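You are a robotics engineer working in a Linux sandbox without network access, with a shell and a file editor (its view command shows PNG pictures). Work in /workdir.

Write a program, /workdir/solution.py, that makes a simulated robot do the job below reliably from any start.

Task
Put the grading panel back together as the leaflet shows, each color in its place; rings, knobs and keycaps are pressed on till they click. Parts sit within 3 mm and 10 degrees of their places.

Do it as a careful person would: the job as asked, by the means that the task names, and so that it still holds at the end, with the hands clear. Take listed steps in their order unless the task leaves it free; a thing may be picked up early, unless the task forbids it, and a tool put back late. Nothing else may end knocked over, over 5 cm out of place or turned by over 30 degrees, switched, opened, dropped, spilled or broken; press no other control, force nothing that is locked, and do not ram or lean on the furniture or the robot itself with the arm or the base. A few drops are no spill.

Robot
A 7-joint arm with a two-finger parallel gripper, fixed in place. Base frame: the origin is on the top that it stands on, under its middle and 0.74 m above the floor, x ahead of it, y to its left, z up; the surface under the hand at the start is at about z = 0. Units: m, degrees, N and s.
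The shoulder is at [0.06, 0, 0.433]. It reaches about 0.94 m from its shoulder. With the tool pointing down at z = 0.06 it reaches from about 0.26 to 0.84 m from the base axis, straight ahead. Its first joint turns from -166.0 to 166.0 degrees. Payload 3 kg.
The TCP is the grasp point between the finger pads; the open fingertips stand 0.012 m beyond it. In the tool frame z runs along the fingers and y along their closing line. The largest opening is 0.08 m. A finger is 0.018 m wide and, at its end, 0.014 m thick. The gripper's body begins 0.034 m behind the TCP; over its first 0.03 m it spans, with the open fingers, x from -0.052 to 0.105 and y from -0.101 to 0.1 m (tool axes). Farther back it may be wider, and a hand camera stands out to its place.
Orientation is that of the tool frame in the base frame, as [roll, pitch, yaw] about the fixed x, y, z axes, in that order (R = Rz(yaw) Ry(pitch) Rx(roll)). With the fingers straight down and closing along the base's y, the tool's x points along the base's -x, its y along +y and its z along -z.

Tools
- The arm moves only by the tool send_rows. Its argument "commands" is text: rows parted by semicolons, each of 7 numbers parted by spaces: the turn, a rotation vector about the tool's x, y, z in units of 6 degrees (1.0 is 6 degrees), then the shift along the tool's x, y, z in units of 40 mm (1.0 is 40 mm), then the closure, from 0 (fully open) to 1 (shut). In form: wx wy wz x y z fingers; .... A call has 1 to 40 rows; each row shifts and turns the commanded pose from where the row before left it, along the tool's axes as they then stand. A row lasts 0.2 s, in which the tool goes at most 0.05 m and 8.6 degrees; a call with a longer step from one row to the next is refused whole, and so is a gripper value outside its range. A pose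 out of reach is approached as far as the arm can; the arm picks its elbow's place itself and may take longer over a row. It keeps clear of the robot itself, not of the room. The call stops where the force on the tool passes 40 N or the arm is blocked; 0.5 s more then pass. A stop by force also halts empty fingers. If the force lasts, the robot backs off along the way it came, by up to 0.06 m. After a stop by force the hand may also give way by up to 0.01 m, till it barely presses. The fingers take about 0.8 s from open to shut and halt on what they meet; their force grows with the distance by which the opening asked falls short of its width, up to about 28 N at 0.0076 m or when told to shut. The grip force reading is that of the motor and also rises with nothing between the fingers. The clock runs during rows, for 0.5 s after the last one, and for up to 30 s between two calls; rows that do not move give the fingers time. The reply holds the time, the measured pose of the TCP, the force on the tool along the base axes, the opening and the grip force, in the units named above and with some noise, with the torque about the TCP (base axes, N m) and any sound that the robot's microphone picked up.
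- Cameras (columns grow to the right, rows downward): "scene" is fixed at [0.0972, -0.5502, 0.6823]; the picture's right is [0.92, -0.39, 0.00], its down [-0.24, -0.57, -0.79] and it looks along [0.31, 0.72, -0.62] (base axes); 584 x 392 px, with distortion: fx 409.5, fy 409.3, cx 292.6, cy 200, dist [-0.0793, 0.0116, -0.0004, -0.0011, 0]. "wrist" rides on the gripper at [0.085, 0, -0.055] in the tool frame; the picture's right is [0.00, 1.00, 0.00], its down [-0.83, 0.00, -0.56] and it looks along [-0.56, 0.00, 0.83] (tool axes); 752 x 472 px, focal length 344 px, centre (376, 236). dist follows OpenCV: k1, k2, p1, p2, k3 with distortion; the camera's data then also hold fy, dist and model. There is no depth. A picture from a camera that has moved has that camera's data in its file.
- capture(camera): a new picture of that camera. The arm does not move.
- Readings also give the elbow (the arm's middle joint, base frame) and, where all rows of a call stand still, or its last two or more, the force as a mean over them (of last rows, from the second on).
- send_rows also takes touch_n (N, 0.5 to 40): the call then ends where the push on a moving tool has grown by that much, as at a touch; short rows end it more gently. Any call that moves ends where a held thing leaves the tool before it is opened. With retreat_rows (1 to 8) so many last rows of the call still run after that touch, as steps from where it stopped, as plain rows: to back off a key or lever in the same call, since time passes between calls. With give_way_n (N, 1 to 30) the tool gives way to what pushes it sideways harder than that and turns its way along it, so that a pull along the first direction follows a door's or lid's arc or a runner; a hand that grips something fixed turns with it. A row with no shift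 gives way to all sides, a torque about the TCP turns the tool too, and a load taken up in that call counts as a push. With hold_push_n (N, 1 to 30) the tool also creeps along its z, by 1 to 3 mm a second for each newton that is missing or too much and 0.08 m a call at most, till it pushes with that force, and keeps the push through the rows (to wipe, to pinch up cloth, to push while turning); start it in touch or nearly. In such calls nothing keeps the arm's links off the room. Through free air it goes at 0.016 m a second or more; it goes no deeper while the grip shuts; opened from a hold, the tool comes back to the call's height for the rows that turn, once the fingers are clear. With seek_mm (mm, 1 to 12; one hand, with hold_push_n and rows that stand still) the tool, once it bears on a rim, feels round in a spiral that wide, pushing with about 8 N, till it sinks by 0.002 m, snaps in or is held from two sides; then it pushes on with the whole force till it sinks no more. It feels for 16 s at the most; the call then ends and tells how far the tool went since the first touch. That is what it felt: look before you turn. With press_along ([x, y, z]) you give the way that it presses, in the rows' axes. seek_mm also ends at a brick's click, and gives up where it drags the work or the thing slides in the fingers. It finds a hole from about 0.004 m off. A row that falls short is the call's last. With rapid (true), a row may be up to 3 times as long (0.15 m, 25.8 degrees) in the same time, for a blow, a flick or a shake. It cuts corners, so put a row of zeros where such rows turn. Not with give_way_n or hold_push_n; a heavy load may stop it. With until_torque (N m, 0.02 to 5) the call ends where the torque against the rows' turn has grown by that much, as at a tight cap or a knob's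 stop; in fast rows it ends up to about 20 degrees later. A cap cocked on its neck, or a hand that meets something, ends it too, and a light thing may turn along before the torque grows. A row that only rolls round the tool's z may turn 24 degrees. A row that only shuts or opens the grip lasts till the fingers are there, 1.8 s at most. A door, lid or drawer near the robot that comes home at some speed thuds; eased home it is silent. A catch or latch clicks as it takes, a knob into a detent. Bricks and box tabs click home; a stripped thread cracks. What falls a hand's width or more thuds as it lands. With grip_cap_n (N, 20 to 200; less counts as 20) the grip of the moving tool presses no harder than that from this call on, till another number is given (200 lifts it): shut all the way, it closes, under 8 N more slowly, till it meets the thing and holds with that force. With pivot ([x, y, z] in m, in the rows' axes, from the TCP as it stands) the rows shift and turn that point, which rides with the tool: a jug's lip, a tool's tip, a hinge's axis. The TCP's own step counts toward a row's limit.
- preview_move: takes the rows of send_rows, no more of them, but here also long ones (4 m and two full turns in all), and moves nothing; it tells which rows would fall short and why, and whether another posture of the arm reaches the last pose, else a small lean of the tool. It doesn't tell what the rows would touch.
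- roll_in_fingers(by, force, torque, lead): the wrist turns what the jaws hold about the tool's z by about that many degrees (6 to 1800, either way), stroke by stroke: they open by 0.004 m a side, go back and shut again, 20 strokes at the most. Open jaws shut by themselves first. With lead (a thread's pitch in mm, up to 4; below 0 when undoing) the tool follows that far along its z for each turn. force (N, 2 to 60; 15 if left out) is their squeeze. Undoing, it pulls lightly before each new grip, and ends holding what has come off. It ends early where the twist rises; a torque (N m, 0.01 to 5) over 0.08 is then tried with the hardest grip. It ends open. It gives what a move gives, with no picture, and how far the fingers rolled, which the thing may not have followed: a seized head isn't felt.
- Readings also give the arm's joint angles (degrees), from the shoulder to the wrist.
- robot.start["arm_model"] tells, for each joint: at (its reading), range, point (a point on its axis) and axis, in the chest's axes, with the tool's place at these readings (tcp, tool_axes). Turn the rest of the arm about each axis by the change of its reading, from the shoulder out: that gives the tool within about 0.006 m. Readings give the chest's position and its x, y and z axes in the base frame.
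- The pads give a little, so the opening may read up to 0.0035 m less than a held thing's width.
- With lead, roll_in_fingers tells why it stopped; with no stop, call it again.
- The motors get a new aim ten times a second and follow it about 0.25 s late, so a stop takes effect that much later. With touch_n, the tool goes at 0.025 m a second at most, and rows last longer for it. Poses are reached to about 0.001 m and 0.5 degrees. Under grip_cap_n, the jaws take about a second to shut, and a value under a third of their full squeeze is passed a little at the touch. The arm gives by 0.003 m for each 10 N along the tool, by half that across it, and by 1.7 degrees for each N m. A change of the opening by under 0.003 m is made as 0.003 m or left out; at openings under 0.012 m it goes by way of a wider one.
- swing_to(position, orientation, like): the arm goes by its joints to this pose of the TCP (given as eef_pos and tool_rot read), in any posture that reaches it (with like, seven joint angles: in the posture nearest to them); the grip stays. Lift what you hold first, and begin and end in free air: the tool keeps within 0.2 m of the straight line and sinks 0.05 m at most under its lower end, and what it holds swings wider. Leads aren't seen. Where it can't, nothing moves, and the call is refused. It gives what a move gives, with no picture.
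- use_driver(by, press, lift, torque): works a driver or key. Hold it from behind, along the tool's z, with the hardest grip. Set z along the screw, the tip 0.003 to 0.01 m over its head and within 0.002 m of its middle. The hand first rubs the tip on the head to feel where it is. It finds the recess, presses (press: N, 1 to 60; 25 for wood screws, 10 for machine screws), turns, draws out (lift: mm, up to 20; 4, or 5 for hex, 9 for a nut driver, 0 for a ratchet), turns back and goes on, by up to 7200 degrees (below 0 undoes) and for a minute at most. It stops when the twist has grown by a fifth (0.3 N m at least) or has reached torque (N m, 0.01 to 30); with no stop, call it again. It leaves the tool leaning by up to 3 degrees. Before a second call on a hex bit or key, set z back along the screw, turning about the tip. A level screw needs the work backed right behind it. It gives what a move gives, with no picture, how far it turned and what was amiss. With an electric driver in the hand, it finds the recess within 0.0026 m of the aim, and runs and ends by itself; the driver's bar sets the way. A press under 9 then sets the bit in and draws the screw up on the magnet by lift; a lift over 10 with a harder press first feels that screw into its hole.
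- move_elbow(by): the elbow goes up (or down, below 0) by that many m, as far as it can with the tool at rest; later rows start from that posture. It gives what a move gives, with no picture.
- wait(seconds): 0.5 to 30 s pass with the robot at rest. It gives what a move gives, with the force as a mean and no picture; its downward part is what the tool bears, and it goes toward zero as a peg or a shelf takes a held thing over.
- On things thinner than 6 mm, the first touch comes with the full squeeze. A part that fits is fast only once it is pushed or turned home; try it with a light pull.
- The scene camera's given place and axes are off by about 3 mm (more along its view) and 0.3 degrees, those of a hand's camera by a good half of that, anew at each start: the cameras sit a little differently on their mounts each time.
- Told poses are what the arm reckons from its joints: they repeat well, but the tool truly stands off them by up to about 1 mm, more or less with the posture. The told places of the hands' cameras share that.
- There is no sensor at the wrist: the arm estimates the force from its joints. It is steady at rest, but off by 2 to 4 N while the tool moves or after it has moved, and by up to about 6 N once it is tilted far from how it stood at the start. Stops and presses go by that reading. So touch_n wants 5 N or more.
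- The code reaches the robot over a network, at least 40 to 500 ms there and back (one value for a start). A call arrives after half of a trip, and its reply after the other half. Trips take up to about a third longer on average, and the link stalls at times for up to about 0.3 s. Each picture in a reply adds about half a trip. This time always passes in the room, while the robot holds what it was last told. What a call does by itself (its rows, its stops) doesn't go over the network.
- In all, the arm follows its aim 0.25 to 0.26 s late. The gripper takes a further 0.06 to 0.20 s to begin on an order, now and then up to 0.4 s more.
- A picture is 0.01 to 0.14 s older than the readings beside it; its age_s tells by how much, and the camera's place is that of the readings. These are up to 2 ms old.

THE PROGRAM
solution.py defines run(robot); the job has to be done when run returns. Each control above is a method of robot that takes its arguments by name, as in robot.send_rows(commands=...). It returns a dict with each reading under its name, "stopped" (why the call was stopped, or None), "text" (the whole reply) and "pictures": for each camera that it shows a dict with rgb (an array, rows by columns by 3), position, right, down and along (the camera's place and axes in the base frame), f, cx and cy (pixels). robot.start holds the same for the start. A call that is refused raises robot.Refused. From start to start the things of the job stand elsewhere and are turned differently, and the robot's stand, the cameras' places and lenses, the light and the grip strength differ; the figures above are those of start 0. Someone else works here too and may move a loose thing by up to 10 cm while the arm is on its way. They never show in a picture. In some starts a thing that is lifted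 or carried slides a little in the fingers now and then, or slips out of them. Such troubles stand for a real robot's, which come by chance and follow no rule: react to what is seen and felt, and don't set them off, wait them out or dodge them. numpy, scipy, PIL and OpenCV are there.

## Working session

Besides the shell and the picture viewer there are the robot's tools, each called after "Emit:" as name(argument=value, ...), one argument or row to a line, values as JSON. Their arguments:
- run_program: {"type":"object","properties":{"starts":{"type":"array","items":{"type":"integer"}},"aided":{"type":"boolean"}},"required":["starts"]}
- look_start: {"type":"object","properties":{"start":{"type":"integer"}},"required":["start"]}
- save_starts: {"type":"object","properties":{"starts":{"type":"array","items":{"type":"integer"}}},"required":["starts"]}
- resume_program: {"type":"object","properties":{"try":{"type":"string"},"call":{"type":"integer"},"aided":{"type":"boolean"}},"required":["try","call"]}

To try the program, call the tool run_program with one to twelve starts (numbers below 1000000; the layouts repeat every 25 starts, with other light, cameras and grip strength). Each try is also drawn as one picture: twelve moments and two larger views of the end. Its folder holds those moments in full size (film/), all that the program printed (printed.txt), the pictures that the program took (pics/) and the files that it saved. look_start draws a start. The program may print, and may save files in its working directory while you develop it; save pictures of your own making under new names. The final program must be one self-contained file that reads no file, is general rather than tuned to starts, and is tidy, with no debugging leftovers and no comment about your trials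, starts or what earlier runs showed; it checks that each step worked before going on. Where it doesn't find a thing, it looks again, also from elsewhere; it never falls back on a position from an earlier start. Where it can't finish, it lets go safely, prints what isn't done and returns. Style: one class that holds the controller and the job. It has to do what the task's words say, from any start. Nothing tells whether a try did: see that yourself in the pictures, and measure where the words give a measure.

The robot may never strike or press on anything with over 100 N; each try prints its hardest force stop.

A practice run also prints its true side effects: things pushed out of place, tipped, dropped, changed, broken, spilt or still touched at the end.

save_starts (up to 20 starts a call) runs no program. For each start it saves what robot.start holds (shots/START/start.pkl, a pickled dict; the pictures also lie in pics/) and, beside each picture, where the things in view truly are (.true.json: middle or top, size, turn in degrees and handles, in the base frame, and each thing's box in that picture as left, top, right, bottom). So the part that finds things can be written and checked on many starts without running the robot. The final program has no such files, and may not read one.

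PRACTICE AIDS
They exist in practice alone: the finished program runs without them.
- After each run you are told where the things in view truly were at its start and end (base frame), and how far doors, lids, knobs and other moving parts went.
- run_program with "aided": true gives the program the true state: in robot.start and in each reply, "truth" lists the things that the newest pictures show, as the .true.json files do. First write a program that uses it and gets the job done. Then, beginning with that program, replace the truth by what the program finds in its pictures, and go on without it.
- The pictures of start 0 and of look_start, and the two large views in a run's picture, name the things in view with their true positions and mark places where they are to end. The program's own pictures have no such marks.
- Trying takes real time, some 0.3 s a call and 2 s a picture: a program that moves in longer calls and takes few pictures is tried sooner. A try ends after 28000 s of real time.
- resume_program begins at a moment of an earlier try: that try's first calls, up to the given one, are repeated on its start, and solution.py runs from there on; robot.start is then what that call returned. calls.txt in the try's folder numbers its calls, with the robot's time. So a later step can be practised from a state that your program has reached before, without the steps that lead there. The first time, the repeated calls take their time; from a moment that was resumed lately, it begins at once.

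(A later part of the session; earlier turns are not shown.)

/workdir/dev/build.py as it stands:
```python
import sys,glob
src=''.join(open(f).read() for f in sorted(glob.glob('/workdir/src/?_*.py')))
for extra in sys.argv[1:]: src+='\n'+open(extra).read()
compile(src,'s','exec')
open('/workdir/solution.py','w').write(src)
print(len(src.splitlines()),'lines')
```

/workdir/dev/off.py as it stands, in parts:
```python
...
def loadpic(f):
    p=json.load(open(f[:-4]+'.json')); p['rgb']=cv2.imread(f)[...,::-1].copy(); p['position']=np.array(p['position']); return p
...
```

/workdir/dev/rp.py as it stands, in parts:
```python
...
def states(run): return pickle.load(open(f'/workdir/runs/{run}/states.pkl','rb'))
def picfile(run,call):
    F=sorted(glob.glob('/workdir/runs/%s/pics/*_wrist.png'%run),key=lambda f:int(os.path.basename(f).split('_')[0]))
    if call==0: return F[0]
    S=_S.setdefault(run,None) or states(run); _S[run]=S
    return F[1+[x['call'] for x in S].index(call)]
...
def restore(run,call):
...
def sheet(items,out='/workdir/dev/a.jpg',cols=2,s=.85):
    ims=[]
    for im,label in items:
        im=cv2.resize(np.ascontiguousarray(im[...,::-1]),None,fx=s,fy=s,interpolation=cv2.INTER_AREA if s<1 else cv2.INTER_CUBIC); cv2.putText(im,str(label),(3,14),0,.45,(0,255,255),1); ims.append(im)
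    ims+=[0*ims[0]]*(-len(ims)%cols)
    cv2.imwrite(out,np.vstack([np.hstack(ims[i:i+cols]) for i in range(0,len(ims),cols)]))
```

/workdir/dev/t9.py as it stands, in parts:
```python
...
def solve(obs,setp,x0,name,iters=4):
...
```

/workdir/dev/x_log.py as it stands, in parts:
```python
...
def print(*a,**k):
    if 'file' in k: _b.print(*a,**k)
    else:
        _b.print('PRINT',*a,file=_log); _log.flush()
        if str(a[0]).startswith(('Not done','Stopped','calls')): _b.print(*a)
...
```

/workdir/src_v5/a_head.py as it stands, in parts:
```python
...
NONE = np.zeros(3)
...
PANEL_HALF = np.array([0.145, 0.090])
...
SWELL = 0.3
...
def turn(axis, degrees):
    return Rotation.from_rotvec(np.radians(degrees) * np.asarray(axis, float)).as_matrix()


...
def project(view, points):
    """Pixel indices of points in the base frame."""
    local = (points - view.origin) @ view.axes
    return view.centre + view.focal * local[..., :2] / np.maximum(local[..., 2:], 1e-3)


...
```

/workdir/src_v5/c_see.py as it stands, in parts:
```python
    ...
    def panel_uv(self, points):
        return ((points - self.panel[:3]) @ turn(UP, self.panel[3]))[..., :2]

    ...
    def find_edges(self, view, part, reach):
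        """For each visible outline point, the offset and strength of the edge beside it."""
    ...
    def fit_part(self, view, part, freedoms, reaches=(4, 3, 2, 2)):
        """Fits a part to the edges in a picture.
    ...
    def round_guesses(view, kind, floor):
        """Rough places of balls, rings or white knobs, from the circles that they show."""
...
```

```bash
cd /workdir && cat src/f_job.py dev/x_drop.py dev/x_drop1.py dev/x_log.py dev/rp.py
```

```text
    # ---------------------------------------------------------------- handling a part

    def carried(self, view):
        """The held part as it should stand in a picture."""
        return Record(kind=self.held.kind, colour=self.held.colour, axes=view.tool_axes @ self.held.axes,
                      centre=view.tool + view.tool_axes @ self.held.centre)

    def holding_pose(self, target, yaw):
        """The pose at which the held part stands where the target does."""
        pose = self.grip_pose(target, yaw, self.held.grip.lean)
        return tool_pose(target.centre - pose.axes @ self.held.centre, pose.yaw, pose.lean)

    def forget(self, part):
        self.parts = [other for other in self.parts if other is not part]

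    def reach_for(self, part, grip):
        """Looks at a part from just above and brings the open fingers round it; returns its fit."""
        gap = grip.gap
        self.closure = 1 - (KINDS[part.kind].width + 2 * gap) / FULL_OPENING
        self.travel(backed(grip, HOVER))
        above = self.look()
        self.note(above)
        if all(other is not part for other in self.parts):
            raise RuntimeError("the part is no longer where it was seen")
        grip = self.grip_pose(part, grip.yaw, grip.lean)
        if self.clearance(part, grip, gap) < 0:
            raise RuntimeError("something stands in the hand's way")
        self.move(backed(grip, 0.035), grip, touch_n=10)
        if np.linalg.norm(self.aim.position - grip.position) > 0.004:
            raise RuntimeError("the hand met something on its way to the part")
        if self.hidden(part, grip):
            return part
        freedoms = [(0.001 * unit(part.centre - above.origin), NONE, 4),
                    ((0.001, 0, 0), NONE, 0.3), ((0, 0.001, 0), NONE, 0.3)]
        fit = self.fit_part(self.look(), part, freedoms, (8, 5, 3, 2, 2))
        if fit.quality < 0.35:
            self.forget(part)
            raise RuntimeError("the part is not between the fingers")
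        grip = self.grip_pose(fit, grip.yaw, grip.lean)
        if np.linalg.norm(self.measured().position - grip.position) > 0.0015:
            self.move(grip, touch_n=10)
        if self.measured().position[2] > grip.position[2] + 0.0025:
            raise RuntimeError("a finger stands on something beside the part")
        return fit

    def pick_up(self, part, grip):
        """Takes a loose part and lifts it."""
        self.last_place = part.centre
        part.failed_grips.append(grip)
        fit = self.reach_for(part, grip)
        self.set_opening(0.0)
        if not 0 < KINDS[part.kind].width - self.state["opening"] < 0.0035:
            raise RuntimeError("the fingers did not close on the part as they should")
        now, grip = self.measured(), self.grip_pose(fit, grip.yaw, grip.lean)
        grip.target = fit
        self.held = Record(kind=part.kind, colour=part.colour, grip=grip, sightings=part.sightings, tried=False,
                           centre=now.axes.T @ (fit.centre - now.position) * (1, 0, 1),
                           axes=grip.axes.T @ turn(UP, grip.yaw))
        self.forget(part)
        self.free_spots.append(fit)
        self.go(shifted(backed(grip, 0.006), 0.006 * UP), backed(grip, HOVER))

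    def let_go(self):
        """Opens the fingers and backs the hand away."""
        width = KINDS[self.held.kind].width if self.held else self.state["opening"]
        self.held = None
        self.set_opening(width + 2 * RELEASE_GAP)
        self.move(backed(self.aim, HOVER))

    def set_down(self):
        """Stands the held part on a free spot, or else where it came from, to be taken anew."""
        held = self.held
        part = Record(kind=held.kind, colour=held.colour, centre=self.aim.position)
        place = next(filter(self.reachable, self.spot_grips(part, [held.grip.lean])), held.grip)
        self.travel(backed(place, HOVER))
        self.note(self.look())
        if not self.is_free(place.target):
            raise RuntimeError("the spot for the part is taken")
        pose = self.holding_pose(place.target, place.yaw)
        self.go(shifted(pose, 0.015 * UP))
        self.lower(shifted(pose, -0.006 * UP))
        self.let_go()
        self.last_place = place.target.centre
        self.parts.append(self.new_part(kind=held.kind, colour=held.colour, centre=place.target.centre,
                                        axes=place.target.axes, sure=True, sightings=held.sightings))

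    def lower(self, pose):
        """Goes slowly down toward a pose till the held part bears on something."""
        self.move(pose, stride=0.0015, touch_n=6)

    def press(self, force, seek):
        """Pushes straight down with a force, first feeling round for the post if seek is given."""
        options = {"seek_mm": seek} if seek else {}
        self.send(self.still(5 if seek else 10), hold_push_n=force,
                  press_along=(self.aim.axes.T @ -UP).tolist(), **options)
        self.aim = self.measured()

    def holds_fast(self):
        """Tries the held part with a light pull; a loose one comes up off its seat."""
        self.send(self.still(3))
        self.move(shifted(self.aim, 0.012 * UP), stride=0.001, touch_n=7)
        return bool(self.state["stopped"]) and self.state["wrist_force"][2] < -6

    def ball_in_well(self, seat):
        """Whether a picture shows a ball in a well; an empty one is darker than even the black ball."""
        view = self.look()
        ball = self.fit_part(view, self.seated_part(seat), [(0.001 * axis, NONE, 0.7) for axis in np.eye(3)])
        face, ground = self.shade(view, ball)
        return ball.quality > 0.7 or face.mean() > 0.35 * ground.mean()

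    def hover_at(self, seat):
        """Brings the held part over its seat and returns the grip to put it on with, if there is one."""
        places = [place for place in self.seat_grips(seat) if place.lean == self.held.grip.lean]
        place = next(filter(self.reachable, places), None)
        if place:
            self.travel(backed(shifted(place, 0.02 * UP), 0.035))
        return place

    def put_on(self, seat, place):
        """Sets the held part on its seat and presses it till it clicks."""
        kind = KINDS[seat.kind]
        self.held.tried = True
        home = self.holding_pose(self.seated_part(seat), place.yaw)
        above = shifted(home, (kind.entry + 0.008) * UP)
        self.go(above)
        self.settle(above)
        if seat.kind == "ball":
            self.lower(shifted(home, 0.009 * UP))
            self.let_go()
            seat.done = self.ball_in_well(seat)
            return
        self.clicked = False
        self.lower(shifted(home, -0.003 * UP))
        for force, seek in kind.presses:
            if not self.clicked:
                self.press(force, seek)
        if not (self.clicked or self.holds_fast()):
            raise RuntimeError("the part did not click")
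        seat.done = True
        self.let_go()

    # ---------------------------------------------------------------- the job

    def fetch(self, seat):
        """Picks up a part for a seat, if it can with a lean of the hand that suits the seat."""
        alike = [other for other in self.steps[0] if not other.done] if seat.kind == "ball" else [seat]
        self.survey(alike, self.last_place)
        parts = sorted(self.sure_parts(seat), key=lambda part: (len(part.failed_grips) // 2,
                                                                abs(polar(part.centre)[0] - 0.45)))
        if not parts:
            raise RuntimeError("the part was not found")
        places = self.seat_grips(seat)
        if not any(map(self.reachable, places)):
            raise RuntimeError("the seat is out of reach")
        for part in parts:
            picks = self.pick_grips(part)
            pick = self.pair(picks, places) or self.pair(picks, self.spot_grips(part, {pick.lean for pick in picks}))
            if pick:
                self.pick_up(part, pick)
                return
        self.last_place = parts[0].centre
        raise RuntimeError("no grip on the part is in reach")

    def deliver(self, seat):
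        """Puts the held part on its seat, or sets it down if it has to be gripped anew."""
        place = self.belongs(self.held, seat) and not self.held.tried and self.hover_at(seat)
        if place and not self.track_panel(self.look(), 2):
            self.refind_panel()
            place = self.hover_at(seat)
        if place:
            self.put_on(seat, place)
        else:
            self.set_down()

    def get_clear(self):
        """Takes the hand up from whatever it is at."""
        if self.aim.position[2] < 0.07:
            if self.held:
                self.move(shifted(self.aim, 0.015 * UP), backed(shifted(self.aim, 0.02 * UP), 0.035))
            else:
                self.let_go()
        self.swing(lookout(self.last_place))

    def fill(self, seat):
        """Brings a part to a seat, starting over where something goes amiss."""
        for _ in range(6):
            if seat.done or self.state["t"] > PATIENCE:
                return
            try:
                if not self.held:
                    self.fetch(seat)
                self.deliver(seat)
            except (RuntimeError, self.robot.Refused) as trouble:
                print(f"{seat.colour} {seat.kind}: {trouble}")
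                self.recover()

    def recover(self):
        with suppress(RuntimeError, self.robot.Refused):
            self.get_clear()
            self.note(self.look())

    def ready(self, seat):
        """Whether a seat is still bare and, if it is a ring's, its ball is in."""
        return not seat.done and not (seat.kind == "ring" and any(
            ball.uv == seat.uv and not ball.done for ball in self.steps[0]))

    def assemble(self):
        """Finds the panel and the parts and goes through the leaflet's steps."""
        if not self.search_panel(self.make_view(self.robot.start["pictures"]["wrist"])):
            self.search_table(self.aim.position)
        self.calibrate()
        self.survey(self.seats, self.panel)
        for step in self.steps:
            if step[0].kind != "ball":
                step = sorted(step, key=lambda seat: polar(self.seated_part(seat).centre)[0])
            for seat in 2 * step:
                if self.ready(seat):
                    self.fill(seat)
        for seat in filter(self.ready, self.seats):
            self.fill(seat)
        self.last_place = self.panel[:3]

    def finish(self):
        """Sets down what is still held, takes the hand up and tells what is not done."""
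        for _ in range(3):
            if self.held:
                with suppress(RuntimeError, self.robot.Refused):
                    self.get_clear()
                    self.set_down()
        with suppress(RuntimeError, self.robot.Refused):
            self.get_clear()
        for seat in self.seats:
            if not seat.done:
                print(f"Not done: one {seat.colour} {seat.kind} is not on its seat.")

    def run(self):
        try:
            self.assemble()
        except (RuntimeError, self.robot.Refused) as trouble:
            print(f"Stopped: {trouble}")
        finally:
            self.finish()


def run(robot):
    PanelJob(robot).run()
# practice only: opens the fingers at a random point of a carry
_rng=None; _drops=[]
_hover=PanelJob.hover_at
def _drop_hover(J,seat):
    global _rng
    if _rng is None: _rng=np.random.default_rng(int(abs(J.robot.start['pictures']['wrist']['position'][1])*1e7+J.robot.start['pictures']['wrist']['rgb'][::7,::7].sum()))
    if seat.kind in DROP_KINDS and len(_drops)<DROP_N and (not DROP_ONCE or seat not in _drops):
        places=[p for p in J.seat_grips(seat) if p.lean==J.held.grip.lean]
        place=next(filter(J.reachable,places),None)
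        if place:
            _drops.append(seat)
            goal=backed(shifted(place,0.02*UP),0.035)
            rows=J.rows(J.route(goal),0.045,7.5)+J.still(3)
            p,R,P=J.aim.position.copy(),J.aim.axes.copy(),[]
            for r in rows:
                p=p+R@np.array(r[3:6])*.04; R=R@turn(np.array(r[:3]),6); P.append(p)
            out=(abs(J.panel_uv(np.array(P)))-PANEL_HALF).max(1)
            near=np.nonzero(out[:-3]<DROP_MARGIN)[0]
            k=max(0,int(_rng.integers(near[0]-1,len(rows)-3))-1)
            rows=[list(r) for r in rows]
            for r in rows[k:]: r[6]=0.0
            _L('!! DROP at row',k,'of',len(rows),_r(P[k]*1e3))
            held=J.held; J.held=None; J.send(rows[:k+4]); J.aim=J.measured(); J.held=held
            if DROP_LOOK:
                J.held=None; J.set_opening(0.0)
                for v in J.panel_views((180,260,100,340)): pass
                seat.done=False; seat.skip=True
                if len(_drops)==DROP_N: raise KeyError('end of experiment')
                J.parts=[p for p in J.parts]; return None
            J.set_opening(0.0); _L('!! no slip noticed')
    return _hover(J,seat)
PanelJob.hover_at=_drop_hover
DROP_KINDS=('ring',); DROP_N=3; DROP_ONCE=False; DROP_MARGIN=0.0; DROP_LOOK=True
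_sd=PanelJob.set_down
PanelJob.set_down=lambda J:_sd(J) if J.held else None
_run2=run
def run(robot):
    try: _run2(robot)
    except KeyError: pass
import json as _json, time as _time, pickle as _pickle, traceback as _tb
_log=open('log.txt','w')
def _L(*a): print(*a,file=_log); _log.flush()
import builtins as _b
def print(*a,**k):
    if 'file' in k: _b.print(*a,**k)
    else:
        _b.print('PRINT',*a,file=_log); _log.flush()
        if str(a[0]).startswith(('Not done','Stopped','calls')): _b.print(*a)
def _r(x,n=1): return [round(float(v),n) for v in np.ravel(x)]
_KNOWN=('stopped','text','t','eef_pos','tool_rot','wrist_force','wrist_torque','opening','grip_force','joint angles','elbow',"joints allow a turn about the tool's z of",'chest position','chest axes','truth','pictures','mean force','stops so far')
class _Proxy:
    def __init__(s,r): s.r=r; s.start=r.start; s.Refused=r.Refused; s.n=0; s.truth=None; s.pics=0; s.known={}
    def __getattr__(s,name):
        def call(**k):
            s.n+=1
            try: r=getattr(s.r,name)(**k)
            except s.Refused as e: _L(s.n,name,'REFUSED',e); raise
            o={a:(b if not isinstance(b,list) else _r(b,2)) for a,b in k.items() if a!='commands'}
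            if name=='capture':
                s.truth=r.get('truth'); _L(s.n,'capture')
                T=s.truth or []
                if isinstance(T,dict): T=T.get('things',[])
                for t in T:
                    old=s.known.setdefault(t['name'],[])
                    if all(np.linalg.norm(np.array(t['centre'])-o)>.004 for o in old):
                        old.append(np.array(t['centre']))
                        if s.n>35 and (t['centre'][2]<.026 or t['tilt']>8): _L('   TRUTH new',t['name'],t['centre'],t['yaw'],t['tilt'])
            elif name=='preview_move': _L(s.n,'preview',len(k['commands'].split(';')),'ok' if 'fall short' not in r['text'] else r['text'][:260].replace('\n',' '))
            else: _L(s.n,name,len(k.get('commands','').split(';')),o,'t',r['t'],_r(np.array(r['eef_pos'])*1e3),r['tool_rot'],'F',r['wrist_force'],'op',r['opening'],r['grip_force'],'J',[int(j) for j in r['joint angles']],(r['stopped'] or '')[:110],{a:b for a,b in r.items() if a not in _KNOWN and not a.startswith('stopped')} or '')
            return r
        return call
def _wrap(name,before=None,after=None):
    f=getattr(PanelJob,name)
    def g(self,*a,**k):
        if before: before(self,*a,**k)
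        r=f(self,*a,**k)
        if after: after(self,r,*a,**k)
        return r
    setattr(PanelJob,name,g)
def _P(p): return 'pose %s yaw %.0f twist %.0f lean %.0f'%(_r(p.position*1e3),p.yaw,p.twist,p.lean)
def _near(J,c):
    T=J.robot.truth or []
    if isinstance(T,dict): T=T.get('things',[])
    T=[t for t in T if np.linalg.norm(np.array(t['centre'])-c)<.025]
    return [(t['name'],t['centre'],t['yaw'],t['tilt']) for t in T]
_wrap('fill',lambda J,s:_L('=== FILL',s.kind,s.colour,s.uv,_r(J.seated_part(s).centre*1e3)))
_wrap('pick_up',lambda J,p,g:_L('-- pick',p.kind,p.colour,_r(p.centre*1e3),_P(g),'rough %.0f cost %.1f'%(J.roughness(p,g.yaw)*1e3,g.cost)),lambda J,r,p,g:_L('   held',_r(J.held.centre*1e3,2),'hover',_r(p.centre*1e3),'q %.2f'%getattr(p,'quality',-1),'close',_r(J.free_spots[-1].centre*1e3),'q %.2f'%getattr(J.free_spots[-1],'quality',-1),'L',_r([s.lightness for s in p.sightings],2)))
_wrap('put_on',lambda J,s,g,*a:_L('-- put',_P(g)),lambda J,r,s,g,*a:_L('   done',s.done))
_wrap('set_down',lambda J:_L('-- set_down'))
_wrap('recover',lambda J:_L('!! recover',_tb.format_exc().strip().splitlines()[-1]))
_wrap('refind_panel',lambda J:_L('!! refind panel'))
_wrap('holds_fast',lambda J:_L('!! pull test'))
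_wrap('track_panel',None,lambda J,r,*a,**k:_L('   panel',r,None if J.panel is None else _r(J.panel*[1e3,1e3,1e3,1],2)))
_wrap('note',None,lambda J,r,v:_L('   note',len(J.parts),'sure',sum(p.sure for p in J.parts),'missing',[(s.colour,s.kind) for s in J.missing([s for s in J.seats if not s.done])][:5]))
_wrap('calibrate',None,lambda J,r:_L('   mount',_r(J.mount_error,2)))
_states=[]
def _lean(p): return dict(vars(p),failed_grips=[],ground=None,sightings=[Record(**dict(vars(s),ground=None)) for s in p.sightings])
def _after_look(J,v):
    J.robot.pics+=1
    _states.append(dict(call=J.robot.n,state={a:b for a,b in J.state.items() if a not in('pictures','text','truth')},panel=J.panel,err=J.mount_error,held=J.held and dict(vars(J.held),sightings=[],grip=None),done=[s.done for s in J.seats],parts=[_lean(p) for p in J.parts],truth=J.robot.truth))
_wrap('look',None,_after_look)
def _inhand(J,v):
    if J.held:
        c=J.carried(v); T=[t for t in _near(J,c.centre) if J.held.kind in t[0]]
        if T: _L('   inhand',T[0][0],_r(np.array(T[0][1])*1e3-c.centre*1e3,0),'tilt',T[0][3])
_wrap('look',None,_inhand)
def _end(J,r):
    if J.panel is not None: J.swing(lookout(J.panel)); J.look()
_wrap('finish',None,_end)
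_run=run
def run(robot):
    t=_time.time(); p=_Proxy(robot)
    try: _run(p)
    except Exception: _L(_tb.format_exc()); raise
    finally:
        _pickle.dump(_states,open('states.pkl','wb')); print('calls',p.n,'pics',p.pics,'real %.0f s'%(_time.time()-t))
import sys; sys.path.insert(0,'/workdir/dev')
from off import *
def states(run): return pickle.load(open(f'/workdir/runs/{run}/states.pkl','rb'))
def picfile(run,call):
    F=sorted(glob.glob('/workdir/runs/%s/pics/*_wrist.png'%run),key=lambda f:int(os.path.basename(f).split('_')[0]))
    if call==0: return F[0]
    S=_S.setdefault(run,None) or states(run); _S[run]=S
    return F[1+[x['call'] for x in S].index(call)]
_S={}
def restore(run,call):
    S=_S.setdefault(run,None) or states(run); _S[run]=S
    s=[x for x in S if x['call']==call][0]
    st=dict(S[0]['state']); J=job(0)
    p0=loadpic(picfile(run,0)); 
    J.state=s['state']; J.aim=J.measured(); J.panel=s['panel']; J.mount_error=s['err']
    pic=loadpic(picfile(run,call))
    A=camera_axes(p0); R0=np.diag([-1.,1,-1])
    J.mount_axes=J.aim.axes.T@camera_axes(pic); J.mount_place=J.aim.axes.T@(pic['position']-J.aim.position)
    J.held=s['held'] and Record(**s['held'])
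    for seat,d in zip(J.seats,s['done']): seat.done=d
    J.parts=[Record(**p) for p in s['parts']]
    return J,J.make_view(pic),s

def sheet(items,out='/workdir/dev/a.jpg',cols=2,s=.85):
    ims=[]
    for im,label in items:
        im=cv2.resize(np.ascontiguousarray(im[...,::-1]),None,fx=s,fy=s,interpolation=cv2.INTER_AREA if s<1 else cv2.INTER_CUBIC); cv2.putText(im,str(label),(3,14),0,.45,(0,255,255),1); ims.append(im)
    ims+=[0*ims[0]]*(-len(ims)%cols)
    cv2.imwrite(out,np.vstack([np.hstack(ims[i:i+cols]) for i in range(0,len(ims),cols)]))
```

```bash
cd /workdir && python3 dev/build.py && cmp solution.py dev/solution_v5_24of24.py && echo clean && ls runs | tail -5 && ls runs/022* | head -30; for d in runs/022*/; do echo $d; done
```

```text
1325 lines
clean
022_start507
022_start510
022_start513
022_start517
022_start522
runs/022_start500:
calls.txt
film
film.png
log.txt
pics
printed.txt
solution.py
states.pkl

runs/022_start501:
calls.txt
film
film.png
log.txt
pics
printed.txt
solution.py
states.pkl

runs/022_start503:
calls.txt
film
film.png
log.txt
pics
printed.txt
solution.py
states.pkl

runs/022_start500/
runs/022_start501/
runs/022_start503/
runs/022_start507/
runs/022_start510/
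runs/022_start513/
runs/022_start517/
runs/022_start522/
```

```bash
cd /workdir && cat dev/build.py dev/pp.py dev/off.py; for f in $(ls -d runs/022*); do find $f -name log.txt; done | head -20
```

```text
import sys,glob
src=''.join(open(f).read() for f in sorted(glob.glob('/workdir/src/?_*.py')))
for extra in sys.argv[1:]: src+='\n'+open(extra).read()
compile(src,'s','exec')
open('/workdir/solution.py','w').write(src)
print(len(src.splitlines()),'lines')
import cv2,glob,sys,os,json,numpy as np
def pics(run): return sorted(glob.glob('/workdir/runs/%s/pics/*_wrist.png'%run),key=lambda f:int(os.path.basename(f).split('_')[0]))
def calls(run):
    C=[l.split() for l in open('/workdir/runs/%s/calls.txt'%run)]
    return C
if __name__=='__main__':
    run=sys.argv[1]; C=calls(run); caps=[int(c[0]) for c in C if c[3]=='capture']; P=pics(run)[1:]
    if len(sys.argv)==2:
        print(' '.join('%d:z%d'%(c,1e3*json.load(open(f[:-4]+'.json'))['position'][2]) for c,f in zip(caps,P)))
    else:
        A=[]
        for c in sys.argv[2:]:
            r=run
            if ':' in c: r,c=c.split(':'); r=run[:9]+r
            caps=[int(k[0]) for k in calls(r) if k[3]=='capture']
            im=cv2.resize(cv2.imread(pics(r)[1+caps.index(int(c))]),None,fx=.7,fy=.7,interpolation=cv2.INTER_AREA); cv2.putText(im,r[9:]+':'+c,(3,16),0,.55,(0,255,255),2); A.append(im)
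        A+=[0*A[0]]*(-len(A)%3)
        cv2.imwrite('/workdir/dev/a.jpg',np.vstack([np.hstack(A[i:i+3]) for i in range(0,len(A),3)]))
import sys,json,pickle,glob,time
import numpy as np,cv2
sys.path.insert(0,'/workdir/dev')
import os
if os.path.exists('/workdir/src/b_init.py'):
    src=''.join(open(f).read() for f in sorted(glob.glob('/workdir/src/?_*.py')))
else:
    src=open('/workdir/src/a_head.py').read()+'''class PanelJob:
    def __init__(self,robot):
        self.state=robot.start; self.panel=None; self.held=None; self.mount_error=np.zeros(6)
        self.seats=[Record(kind=k,colour=c,uv=uv,done=False) for st in LEAFLET for k,c,uv in st]
        p=robot.start['pictures']['wrist']; R=Rotation.from_euler('xyz',robot.start['tool_rot'],degrees=True).as_matrix()
        self.mount_axes=R.T@Rotation.from_matrix(np.stack([p[k] for k in ('right','down','along')],1)).as_matrix(); self.mount_place=R.T@(p['position']-robot.start['eef_pos'])
'''+open('/workdir/src/c_see.py').read()
open('/tmp/sol_off.py','w').write(src)
exec(compile(src,'/tmp/sol_off.py','exec'))
from lay import *
def job(i): return PanelJob(Record(start=pickle.load(open(f'/workdir/shots/{i}/start.pkl','rb')),Refused=ValueError))
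def loadpic(f):
    p=json.load(open(f[:-4]+'.json')); p['rgb']=cv2.imread(f)[...,::-1].copy(); p['position']=np.array(p['position']); return p
TR=[('keycap','purple'),('knob','white'),('keycap','yellow'),('keycap','teal'),('knob','white'),('keycap','orange'),('knob','red'),('keycap','purple'),('knob','green'),('keycap','yellow'),('knob','blue'),('keycap','orange'),('knob','white'),('keycap','teal')]
def truth(i):
    t=layout(i%25); o,a=room(i%25); g=[x for x in t if x['name']=='green knob']
    if g: d=np.array(g[0]['centre'][:2])-o; a=np.degrees(np.arctan2(d[1],d[0]))+90
    out=[(k,c,q) for (k,c),q in zip(TR,tray@R2(a).T+o)]
    for x in t:
        if x['name']=='trackball ring': out.append(('ring','silver',np.array(x['centre'][:2])))
        elif 'trackball' in x['name']: out.append(('ball',x['name'].split()[0],np.array(x['centre'][:2])))
    return out
def draw(J,view,parts,s=1):
    im=cv2.resize(view.rgb,None,fx=s,fy=s,interpolation=cv2.INTER_CUBIC)
    for p in parts:
        for q in project(view,J.outline(view,p)[0]): cv2.circle(im,tuple(np.round((q+.5)*s-.5).astype(int)),0,(0,255,0),-1)
        q=project(view,p.centre)*s; cv2.putText(im,'%s %.2f'%((p.colour or '?')[:2],getattr(p,'quality',0)),(int(q[0])+8,int(q[1])-8),0,.4,(255,255,0),1)
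    return im
def judge(J,view,i,parts,tol=.012):
    T=truth(i); used=set(); good=[];bad=[];miss=[]
    for p in parts:
        m=[k for k,t in enumerate(T) if t[0]==p.kind and np.linalg.norm(t[2]-p.centre[:2])<tol]
        if m: used.add(m[0]); good.append((p,T[m[0]]))
        else: bad.append(p)
    for k,t in enumerate(T):
        px=project(view,np.r_[t[2],.012]+rim(KINDS[t[0]].width/2+.003,0))
        if k not in used and sample(view.free,px[None]).min()>.99: miss.append(t)
    return good,bad,miss
runs/022_start500/log.txt
runs/022_start501/log.txt
runs/022_start503/log.txt
runs/022_start507/log.txt
runs/022_start510/log.txt
runs/022_start513/log.txt
runs/022_start517/log.txt
runs/022_start522/log.txt
```

```bash
cd /workdir && for s in 500 501 503 507 510 513 517 522; do echo "== $s"; grep -E "DROP|TRUTH new trackball ring" runs/022_start$s/log.txt | cut -c1-110; done
```

```text
== 500
!! DROP at row 8 of 16 [366.4, 310.3, 98.1]
!! DROP at row 11 of 16 [385.9, 209.3, 98.3]
   TRUTH new trackball ring [0.32, 0.608, 0.011] 92.0 0
   TRUTH new trackball ring [0.301, 0.614, 0.011] 92.0 0
!! DROP at row 5 of 16 [342.5, 428.3, 98.1]
   TRUTH new trackball ring [0.341, 0.449, 0.015] 74.0 8
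    if len(_drops)==DROP_N: raise KeyError('end of experiment')
== 501
!! DROP at row 13 of 19 [309.8, 97.1, 98.7]
!! DROP at row 13 of 19 [309.9, 97.0, 98.7]
   TRUTH new trackball ring [0.31, 0.103, 0.045] 75.0 28
!! DROP at row 9 of 19 [353.1, 207.9, 98.9]
    if len(_drops)==DROP_N: raise KeyError('end of experiment')
== 503
!! DROP at row 11 of 16 [409.5, -119.1, 97.2]
   TRUTH new trackball ring [0.424, -0.104, 0.042] 28.0 19
!! DROP at row 10 of 16 [424.5, -75.2, 97.3]
   TRUTH new trackball ring [0.438, -0.048, 0.043] 180.0 20
!! DROP at row 7 of 16 [512.1, -24.4, 97.5]
   TRUTH new trackball ring [0.569, 0.034, 0.024] 60.0 28
    if len(_drops)==DROP_N: raise KeyError('end of experiment')
== 507
!! DROP at row 20 of 26 [435.6, 138.8, 98.5]
!! DROP at row 18 of 26 [470.2, 148.0, 98.4]
   TRUTH new trackball ring [0.491, 0.163, 0.042] -52.0 19
!! DROP at row 19 of 31 [518.1, 157.4, 97.5]
   TRUTH new trackball ring [0.576, 0.215, 0.007] -34.0 180
    if len(_drops)==DROP_N: raise KeyError('end of experiment')
== 510
!! DROP at row 11 of 16 [337.6, -213.5, 99.6]
!! DROP at row 9 of 17 [439.8, -245.9, 99.4]
!! DROP at row 21 of 26 [332.5, -239.4, 100.3]
   TRUTH new trackball ring [0.345, -0.25, 0.044] -137.0 23
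    if len(_drops)==DROP_N: raise KeyError('end of experiment')
== 513
!! DROP at row 6 of 12 [512.0, -185.3, 97.7]
   TRUTH new trackball ring [0.518, -0.186, 0.026] 64.0 17
!! DROP at row 5 of 12 [536.7, -264.2, 97.8]
   TRUTH new trackball ring [0.549, -0.276, 0.015] 8.0 9
!! DROP at row 6 of 13 [523.2, -288.8, 98.1]
   TRUTH new trackball ring [0.543, -0.298, 0.028] 6.0 23
    if len(_drops)==DROP_N: raise KeyError('end of experiment')
== 517
!! DROP at row 7 of 16 [145.8, 481.2, 98.8]
   TRUTH new trackball ring [0.139, 0.5, 0.007] -9.0 0
!! DROP at row 16 of 22 [202.5, 379.4, 99.5]
!! DROP at row 11 of 26 [273.8, 507.7, 99.0]
   TRUTH new trackball ring [0.275, 0.528, 0.026] 30.0 48
    if len(_drops)==DROP_N: raise KeyError('end of experiment')
== 522
!! DROP at row 9 of 16 [199.6, 397.5, 98.7]
   TRUTH new trackball ring [0.123, 0.399, 0.007] -176.0 180
!! DROP at row 14 of 22 [245.5, 402.1, 99.4]
!! DROP at row 20 of 26 [251.2, 350.0, 98.8]
   TRUTH new trackball ring [0.255, 0.358, 0.042] -40.0 18
    if len(_drops)==DROP_N: raise KeyError('end of experiment')
```

```bash
cd /workdir && cat > dev/t33.py <<'E'
from rp import *
items=[]
for s in (500,501,503,507,510,513,517,522):
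    run='022_start%d'%s; S=states(run)
    c=S[-3]['call']
    p=loadpic(picfile(run,c)); items.append((p['rgb'],'%d:%d'%(s,c)))
sheet(items,cols=2,s=.8)
E
cd dev && python3 t33.py
```

```text
(no output)
```

View /workdir/dev/a.jpg

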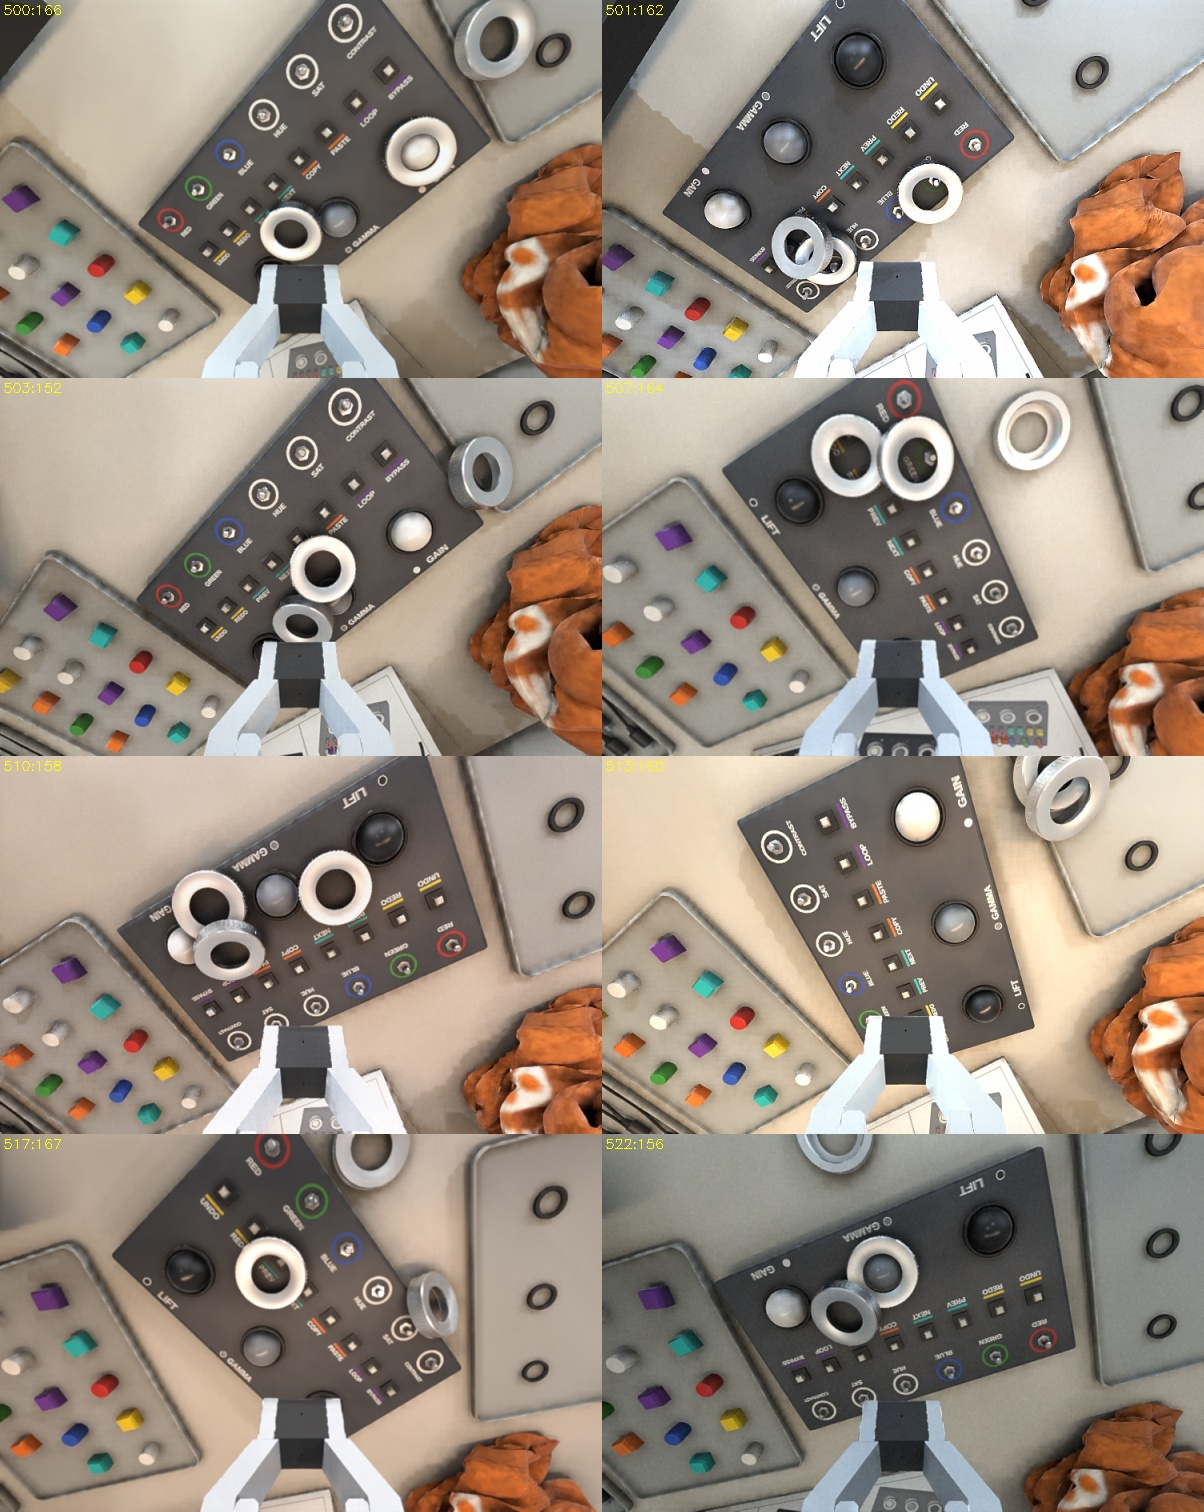

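```bash
cd /workdir/dev && cat > t34.py <<'E'
from rp import *
import re
def groups():
    G=[]
    for s in (500,501,503,507,510,513,517,522):
        run='022_start%d'%s; L=open('/workdir/runs/%s/log.txt'%run).read().splitlines()
        for i,l in enumerate(L):
            if l.startswith('!! DROP'):
                caps=[]
                for m in L[i+1:]:
                    if m.startswith(('=== FILL','-- pick','Traceback','-- set')): break
                    if m.endswith(' capture'): caps.append(int(m.split()[0]))
                G.append((run,caps[:4]))
    return G
def rings(S):
    out=[]
    for s in S:
        T=s['truth']; T=T.get('things',[]) if isinstance(T,dict) else T
        for t in T:
            if t['name']=='trackball ring' and all(np.linalg.norm(np.array(t['centre'])-o['centre'])>.003 for o in out): out.append(t)
    return out
if __name__=='__main__':
    for run,caps in groups():
        R=[restore(run,c) for c in caps]; J=R[-1][0]
        print(run,caps,[(np.round(J.panel_uv(np.array(t['centre']))*1e3).astype(int).tolist(),t['centre'][2],t['tilt']) for t in rings([r[2] for r in R]) if (abs(J.panel_uv(np.array(t['centre'])))-PANEL_HALF).max()<.06])
E
python3 t34.py
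```

```text
022_start500 [97, 100, 103, 106] [([93, -47], 0.034, 0)]
022_start500 [122, 125, 128, 131] [([-38, -23], 0.036, 5), ([93, -47], 0.034, 0)]
022_start500 [160, 163, 166, 169] [([-38, -23], 0.036, 5), ([93, -47], 0.034, 0), ([192, -29], 0.015, 8)]
022_start501 [102, 105, 108, 111] [([61, 52], 0.036, 1)]
022_start501 [129, 132, 135, 138] [([61, 52], 0.036, 3), ([60, 25], 0.045, 28)]
022_start501 [156, 159, 162, 165] [([61, 52], 0.036, 3), ([60, 25], 0.045, 28), ([-58, 72], 0.033, 0)]
022_start503 [96, 99, 102, 105] [([-36, -42], 0.042, 19)]
022_start503 [121, 124, 127, 130] [([15, -13], 0.043, 20), ([-38, -42], 0.042, 19)]
022_start503 [146, 149, 152, 155] [([15, -13], 0.043, 20), ([-38, -42], 0.042, 19), ([164, -52], 0.024, 28)]
022_start507 [104, 107, 110, 113] [([-99, 10], 0.036, 6)]
022_start507 [131, 134, 137, 140] [([-99, 10], 0.036, 0), ([-74, 53], 0.042, 19)]
022_start507 [158, 161, 164, 167] [([-99, 10], 0.036, 0), ([-74, 53], 0.042, 19), ([-46, 149], 0.007, 180)]
022_start510 [99, 102, 105, 108] [([50, -66], 0.036, 5)]
022_start510 [125, 128, 131, 134] [([50, -66], 0.036, 5), ([-45, -30], 0.036, 5)]
022_start510 [152, 155, 158, 161] [([50, -66], 0.036, 5), ([-45, -30], 0.036, 5), ([56, -26], 0.044, 23)]
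022_start513 [104, 107, 110, 113] [([164, -106], 0.026, 17)]
022_start513 [129, 132, 135, 138] [([164, -106], 0.026, 17)]
022_start513 [154, 157, 160, 163] [([164, -107], 0.026, 17)]
022_start517 [106, 109, 112, 115] [([-71, 128], 0.007, 0)]
022_start517 [134, 137, 140, 143] [([-70, 128], 0.007, 0), ([-49, 8], 0.035, 3)]
022_start517 [161, 164, 167, 170] [([-71, 128], 0.007, 0), ([-49, 8], 0.035, 3), ([65, 99], 0.026, 48)]
022_start522 [96, 99, 102, 105] []
022_start522 [123, 126, 129, 132] [([-1, -47], 0.034, 0)]
022_start522 [150, 153, 156, 159] [([-1, -47], 0.034, 0), ([41, -26], 0.042, 18)]
```

```bash
cd /workdir/dev && cat > t35.py <<'E'
from t34 import *
def fit_many(self, views, part, freedoms, reaches):
    part = Record(kind=part.kind, colour=part.colour, centre=part.centre, axes=part.axes)
    shifts, turns, spreads = (np.array(column, float) for column in zip(*freedoms, (NONE, NONE, SWELL)))
    total = np.zeros(len(spreads))
    for reach in reaches:
        E=[self.find_edges(view, part, reach) for view in views]; SL=[]
        for view,edges in zip(views,E):
            motions = shifts[:, None] + np.cross(np.radians(turns)[:, None], edges.points - part.centre)
            moves = project(view, edges.points + motions) - project(view, edges.points)
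            SL.append((moves * edges.normals).sum(2).T)
        slopes=np.vstack(SL); slopes[:, -1] = 1
        strength=np.concatenate([e.strength for e in E])
        offsets, step = np.concatenate([e.offsets for e in E]) - total[-1], np.zeros(len(spreads))
        for tolerance in (reach, reach / 2, reach / 3):
            weights = (strength / (strength + 0.04) / (1 + ((offsets - slopes @ step) / tolerance) ** 2) ** 2)
            step = np.linalg.solve((slopes.T * weights) @ slopes + np.diag(spreads ** -2.0),
                                   (slopes.T * weights) @ offsets - total / spreads ** 2)
        total += step
        part.centre = part.centre + step @ shifts
        part.axes = turn(step @ turns, 1.0) @ part.axes
    sup=[];sh=[]
    for view in views:
        edges = self.find_edges(view, part, 3)
        slack = max(0.7, 0.0004 * view.focal / np.linalg.norm(part.centre - view.origin))
        sup.append(np.minimum(edges.strength / 0.03, 1) * np.exp(-0.5 * (edges.offsets / slack) ** 2)); sh.append(edges.shown)
    sup=np.concatenate(sup); sh=np.concatenate(sh)
    part.shown=sh.mean(); part.quality=sup.sum()/max(sh.sum(),.4*len(sup))
    return part
FREE=[(0.001*a,NONE,15) for a in np.eye(3)]+[(NONE,a,20) for a in np.eye(3)[:2]]
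def tilt(p): return np.degrees(np.arccos(p.axes[2,2]))
def find(J,views):
    fits=[]
    for v in views:
        for floor in (0.012,0.032):
            for k,(g,) in enumerate(J.round_guesses(v,'ring',floor)):
                if k>5: break
                if (abs(J.panel_uv(g.centre))-PANEL_HALF).max()>.07: continue
                f=J.fit_part(v,g,FREE,(6,4,3,2))
                if f.quality>.4: fits.append(fit_many(J,views,f,FREE,(8,5,3,2,2)))
    out=[]
    for f in sorted(fits,key=lambda f:-f.quality):
        if f.quality>.3 and all(np.linalg.norm(f.centre-o.centre)>.015 for o in out): out.append(f)
    return out
if __name__=='__main__':
  for run,caps in groups():
    R=[restore(run,c) for c in caps]; J=R[-1][0]; views=[r[1] for r in R]
    T=[t for t in rings([r[2] for r in R]) if (abs(J.panel_uv(np.array(t['centre'])))-PANEL_HALF).max()<.06]
    t0=time.time(); F=find(J,views); s=''
    for t in T:
        m=[f for f in F if np.linalg.norm(f.centre-t['centre'])<.012]
        s+=' | z%d t%d: '%(t['centre'][2]*1e3,t['tilt'])+('q%.2f e%s t%d'%(m[0].quality,np.round((m[0].centre-t['centre'])*1e3).astype(int),tilt(m[0])) if m else 'MISS')
        F=[f for f in F if not m or f is not m[0]]
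    print(run[-3:],caps[0],'%.1fs'%(time.time()-t0),s,'EXTRA',[(np.round(J.panel_uv(f.centre)*1e3).astype(int).tolist(),int(f.centre[2]*1e3),round(f.quality,2)) for f in F])
E
python3 t35.py
```

```text
500 97 1.4s  | z34 t0: q0.78 e[ 0 -1  0] t0 EXTRA [([0, -46], 31, np.float64(0.36)), ([-91, -45], 35, np.float64(0.36)), ([3, -54], 17, np.float64(0.34)), ([-92, -55], 19, np.float64(0.32))]
500 122 1.3s  | z36 t5: q0.85 e[ 0 -1  0] t5 | z34 t0: q0.76 e[ 0 -1  0] t1 EXTRA [([-91, -46], 36, np.float64(0.37))]
500 160 1.5s  | z36 t5: q0.81 e[ 0 -1  0] t5 | z34 t0: q0.76 e[-1 -1  1] t0 | z15 t8: q0.78 e[-2 -1  0] t8 EXTRA [([-90, -45], 34, np.float64(0.33)), ([-95, -53], 19, np.float64(0.33))]
501 102 1.5s  | z36 t1: q0.78 e[-1  0  0] t1 EXTRA [([92, -47], 31, np.float64(0.44)), ([-93, -46], 32, np.float64(0.44)), ([0, -47], 32, np.float64(0.43)), ([-2, -56], 19, np.float64(0.41)), ([-98, -55], 18, np.float64(0.4)), ([105, -54], 7, np.float64(0.36)), ([89, -38], 45, np.float64(0.35)), ([-90, -61], 5, np.float64(0.35)), ([-1, -44], 48, np.float64(0.33))]
501 129 1.5s  | z36 t3: MISS | z45 t28: q0.38 e[ 0  0 -3] t10 EXTRA [([91, -46], 32, np.float64(0.47)), ([-92, -47], 32, np.float64(0.46)), ([0, -47], 32, np.float64(0.43)), ([95, -55], 20, np.float64(0.43)), ([-95, -55], 19, np.float64(0.41)), ([-2, -57], 18, np.float64(0.41)), ([-100, -58], 5, np.float64(0.41))]
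501 156 1.6s  | z36 t3: MISS | z45 t28: MISS | z33 t0: q0.76 e[-1  1  0] t1 EXTRA [([91, -47], 31, np.float64(0.45)), ([0, -47], 32, np.float64(0.43)), ([-92, -45], 34, np.float64(0.42)), ([-1, -56], 20, np.float64(0.4)), ([7, -55], 4, np.float64(0.39)), ([95, -56], 18, np.float64(0.38)), ([2, -37], 46, np.float64(0.36))]
503 96 1.4s  | z42 t19: q0.83 e[-1  1 -1] t19 EXTRA [([-92, -45], 33, np.float64(0.39)), ([92, -48], 30, np.float64(0.37)), ([-93, -56], 15, np.float64(0.36))]
503 121 1.5s  | z43 t20: q0.84 e[-1  1 -1] t20 | z42 t19: q0.84 e[-1  2 -1] t18 EXTRA [([-93, -47], 29, np.float64(0.4)), ([92, -47], 29, np.float64(0.37))]
503 146 1.6s  | z43 t20: q0.85 e[-1  1 -1] t20 | z42 t19: q0.85 e[-1  2 -1] t18 | z24 t28: q0.35 e[-1  0 -6] t10 EXTRA [([-91, -46], 33, np.float64(0.4)), ([92, -47], 29, np.float64(0.38)), ([-97, -43], 17, np.float64(0.32)), ([-29, -44], 53, np.float64(0.3))]
507 104 1.5s  | z36 t6: q0.86 e[ 1  1 -1] t5 EXTRA [([-90, -46], 34, np.float64(0.4)), ([0, -48], 31, np.float64(0.38)), ([92, -47], 31, np.float64(0.37)), ([-88, -52], 15, np.float64(0.36)), ([-6, -45], 13, np.float64(0.34))]
507 131 1.5s  | z36 t0: q0.84 e[ 1  1 -1] t0 | z42 t19: q0.88 e[ 1  1 -1] t19 EXTRA [([0, -48], 30, np.float64(0.39)), ([92, -47], 31, np.float64(0.38)), ([0, -57], 15, np.float64(0.34)), ([-90, -44], 41, np.float64(0.33)), ([-8, -39], 52, np.float64(0.31))]
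507 158 1.5s  | z36 t0: q0.83 e[ 1  1 -1] t0 | z42 t19: q0.85 e[2 1 0] t19 | z7 t180: q0.45 e[ 2  1 -8] t7 EXTRA [([-92, -42], 19, np.float64(0.43)), ([92, -47], 31, np.float64(0.39)), ([0, -48], 31, np.float64(0.38)), ([-53, 136], 37, np.float64(0.32)), ([-36, 143], 20, np.float64(0.32)), ([-47, 132], 21, np.float64(0.31))]
510 99 1.4s  | z36 t5: q0.87 e[-1  1  0] t5 EXTRA [([93, -47], 32, np.float64(0.38)), ([-91, -43], 23, np.float64(0.38)), ([-102, -51], 9, np.float64(0.36)), ([-4, -52], 19, np.float64(0.35)), ([-1, -45], 35, np.float64(0.35)), ([-84, -50], 42, np.float64(0.32))]
510 125 1.4s  | z36 t5: q0.85 e[-1  0  0] t5 | z36 t5: q0.88 e[-1  1  1] t5 EXTRA [([-96, -56], 15, np.float64(0.36)), ([95, -53], 19, np.float64(0.36)), ([-2, -44], 38, np.float64(0.35)), ([-93, -49], 28, np.float64(0.33)), ([-91, -41], 44, np.float64(0.31))]
510 152 1.4s  | z36 t5: q0.72 e[-1  1  0] t5 | z36 t5: q0.89 e[-1  1  0] t5 | z44 t23: q0.83 e[-1  1  0] t23 EXTRA [([-92, -48], 28, np.float64(0.35)), ([-4, -36], 48, np.float64(0.31))]
513 104 1.4s  | z26 t17: q0.38 e[-3 -1 -1] t3 EXTRA [([0, -47], 30, np.float64(0.38)), ([6, -53], 15, np.float64(0.37)), ([-92, -52], 20, np.float64(0.37)), ([92, -47], 31, np.float64(0.35)), ([-89, -43], 39, np.float64(0.33)), ([-105, -47], 13, np.float64(0.31))]
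513 129 1.5s  | z26 t17: q0.39 e[-3 -1 -1] t3 EXTRA [([83, -156], 15, np.float64(0.74)), ([-90, -46], 33, np.float64(0.4)), ([-93, -55], 19, np.float64(0.38)), ([0, -49], 27, np.float64(0.37)), ([92, -46], 31, np.float64(0.35)), ([-108, -48], 9, np.float64(0.32)), ([99, -43], 10, np.float64(0.32)), ([-5, -43], 44, np.float64(0.31)), ([70, -145], 31, np.float64(0.31)), ([79, -127], 38, np.float64(0.3))]
513 154 1.4s  | z26 t17: q0.39 e[-3 -1 -1] t2 EXTRA [([61, -155], 27, np.float64(0.66)), ([0, -47], 30, np.float64(0.39)), ([-91, -47], 32, np.float64(0.38)), ([-93, -57], 16, np.float64(0.37)), ([92, -46], 32, np.float64(0.36)), ([97, -43], 13, np.float64(0.33))]
517 106 1.2s  | z7 t0: q0.77 e[ 1 -1  0] t3 EXTRA [([-2, -49], 28, np.float64(0.33)), ([-69, 113], 23, np.float64(0.31)), ([90, -49], 43, np.float64(0.31))]
517 134 1.4s  | z7 t0: q0.77 e[1 0 0] t3 | z35 t3: q0.89 e[ 2  0 -1] t3 EXTRA [([0, -48], 31, np.float64(0.34)), ([-91, -48], 31, np.float64(0.33)), ([-2, -56], 16, np.float64(0.31))]
517 161 1.4s  | z7 t0: q0.77 e[1 0 0] t2 | z35 t3: q0.89 e[2 0 0] t3 | z26 t48: MISS EXTRA [([-1, -48], 31, np.float64(0.34)), ([-92, -47], 32, np.float64(0.33)), ([93, -47], 32, np.float64(0.31)), ([-3, -56], 15, np.float64(0.3))]
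522 96 1.7s  EXTRA [([-5, -157], 3, np.float64(0.53)), ([0, -47], 32, np.float64(0.45)), ([92, -47], 31, np.float64(0.4)), ([-93, -55], 18, np.float64(0.4)), ([-1, -144], 18, np.float64(0.38)), ([-3, -51], 49, np.float64(0.32)), ([5, -38], 45, np.float64(0.32)), ([4, -126], 31, np.float64(0.32)), ([-10, -130], 26, np.float64(0.31))]
522 123 1.8s  | z34 t0: q0.81 e[ 0 -1  1] t0 EXTRA [([-5, -157], 3, np.float64(0.49)), ([-94, -49], 27, np.float64(0.43)), ([100, -52], 16, np.float64(0.39)), ([-100, -46], 12, np.float64(0.37)), ([-5, -139], 20, np.float64(0.37)), ([93, -47], 31, np.float64(0.37)), ([3, -123], 37, np.float64(0.3))]
522 150 1.8s  | z34 t0: q0.73 e[ 0 -1  1] t1 | z42 t18: q0.80 e[ 0 -1  0] t18 EXTRA [([-4, -157], 8, np.float64(0.6)), ([-97, -44], 17, np.float64(0.43)), ([-90, -47], 34, np.float64(0.41)), ([-1, -144], 18, np.float64(0.37)), ([1, -40], 10, np.float64(0.37)), ([6, -129], 33, np.float64(0.32)), ([-8, -139], 35, np.float64(0.32))]
```

```bash
cd /workdir && ls runs | cut -c1-3 | uniq -c | tr '\n' ' '; echo; grep -H "slipped" runs/*/printed.txt runs/*/log.txt 2>/dev/null | grep -v "recover" | sed 's/runs\///; s/\/log.txt:PRINT//; s/\/printed.txt:/ /' | cut -c1-70 | uniq -c
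```

```text
      1 002       1 004       1 005       1 006       1 007       1 008       8 009       1 010       1 011       8 012       1 013      12 014      12 015      12 016       1 017      12 018      12 019      12 020      12 021       8 022 
      1 020_start303 silver ring: the part slipped out of the fingers
      2 021_start408 silver ring: the part slipped out of the fingers
      1 021_start418 silver ring: the part slipped out of the fingers
      2 015_start89 silver ring: the part slipped out of the fingers
      1 016_start111 silver ring: the part slipped out of the fingers
```

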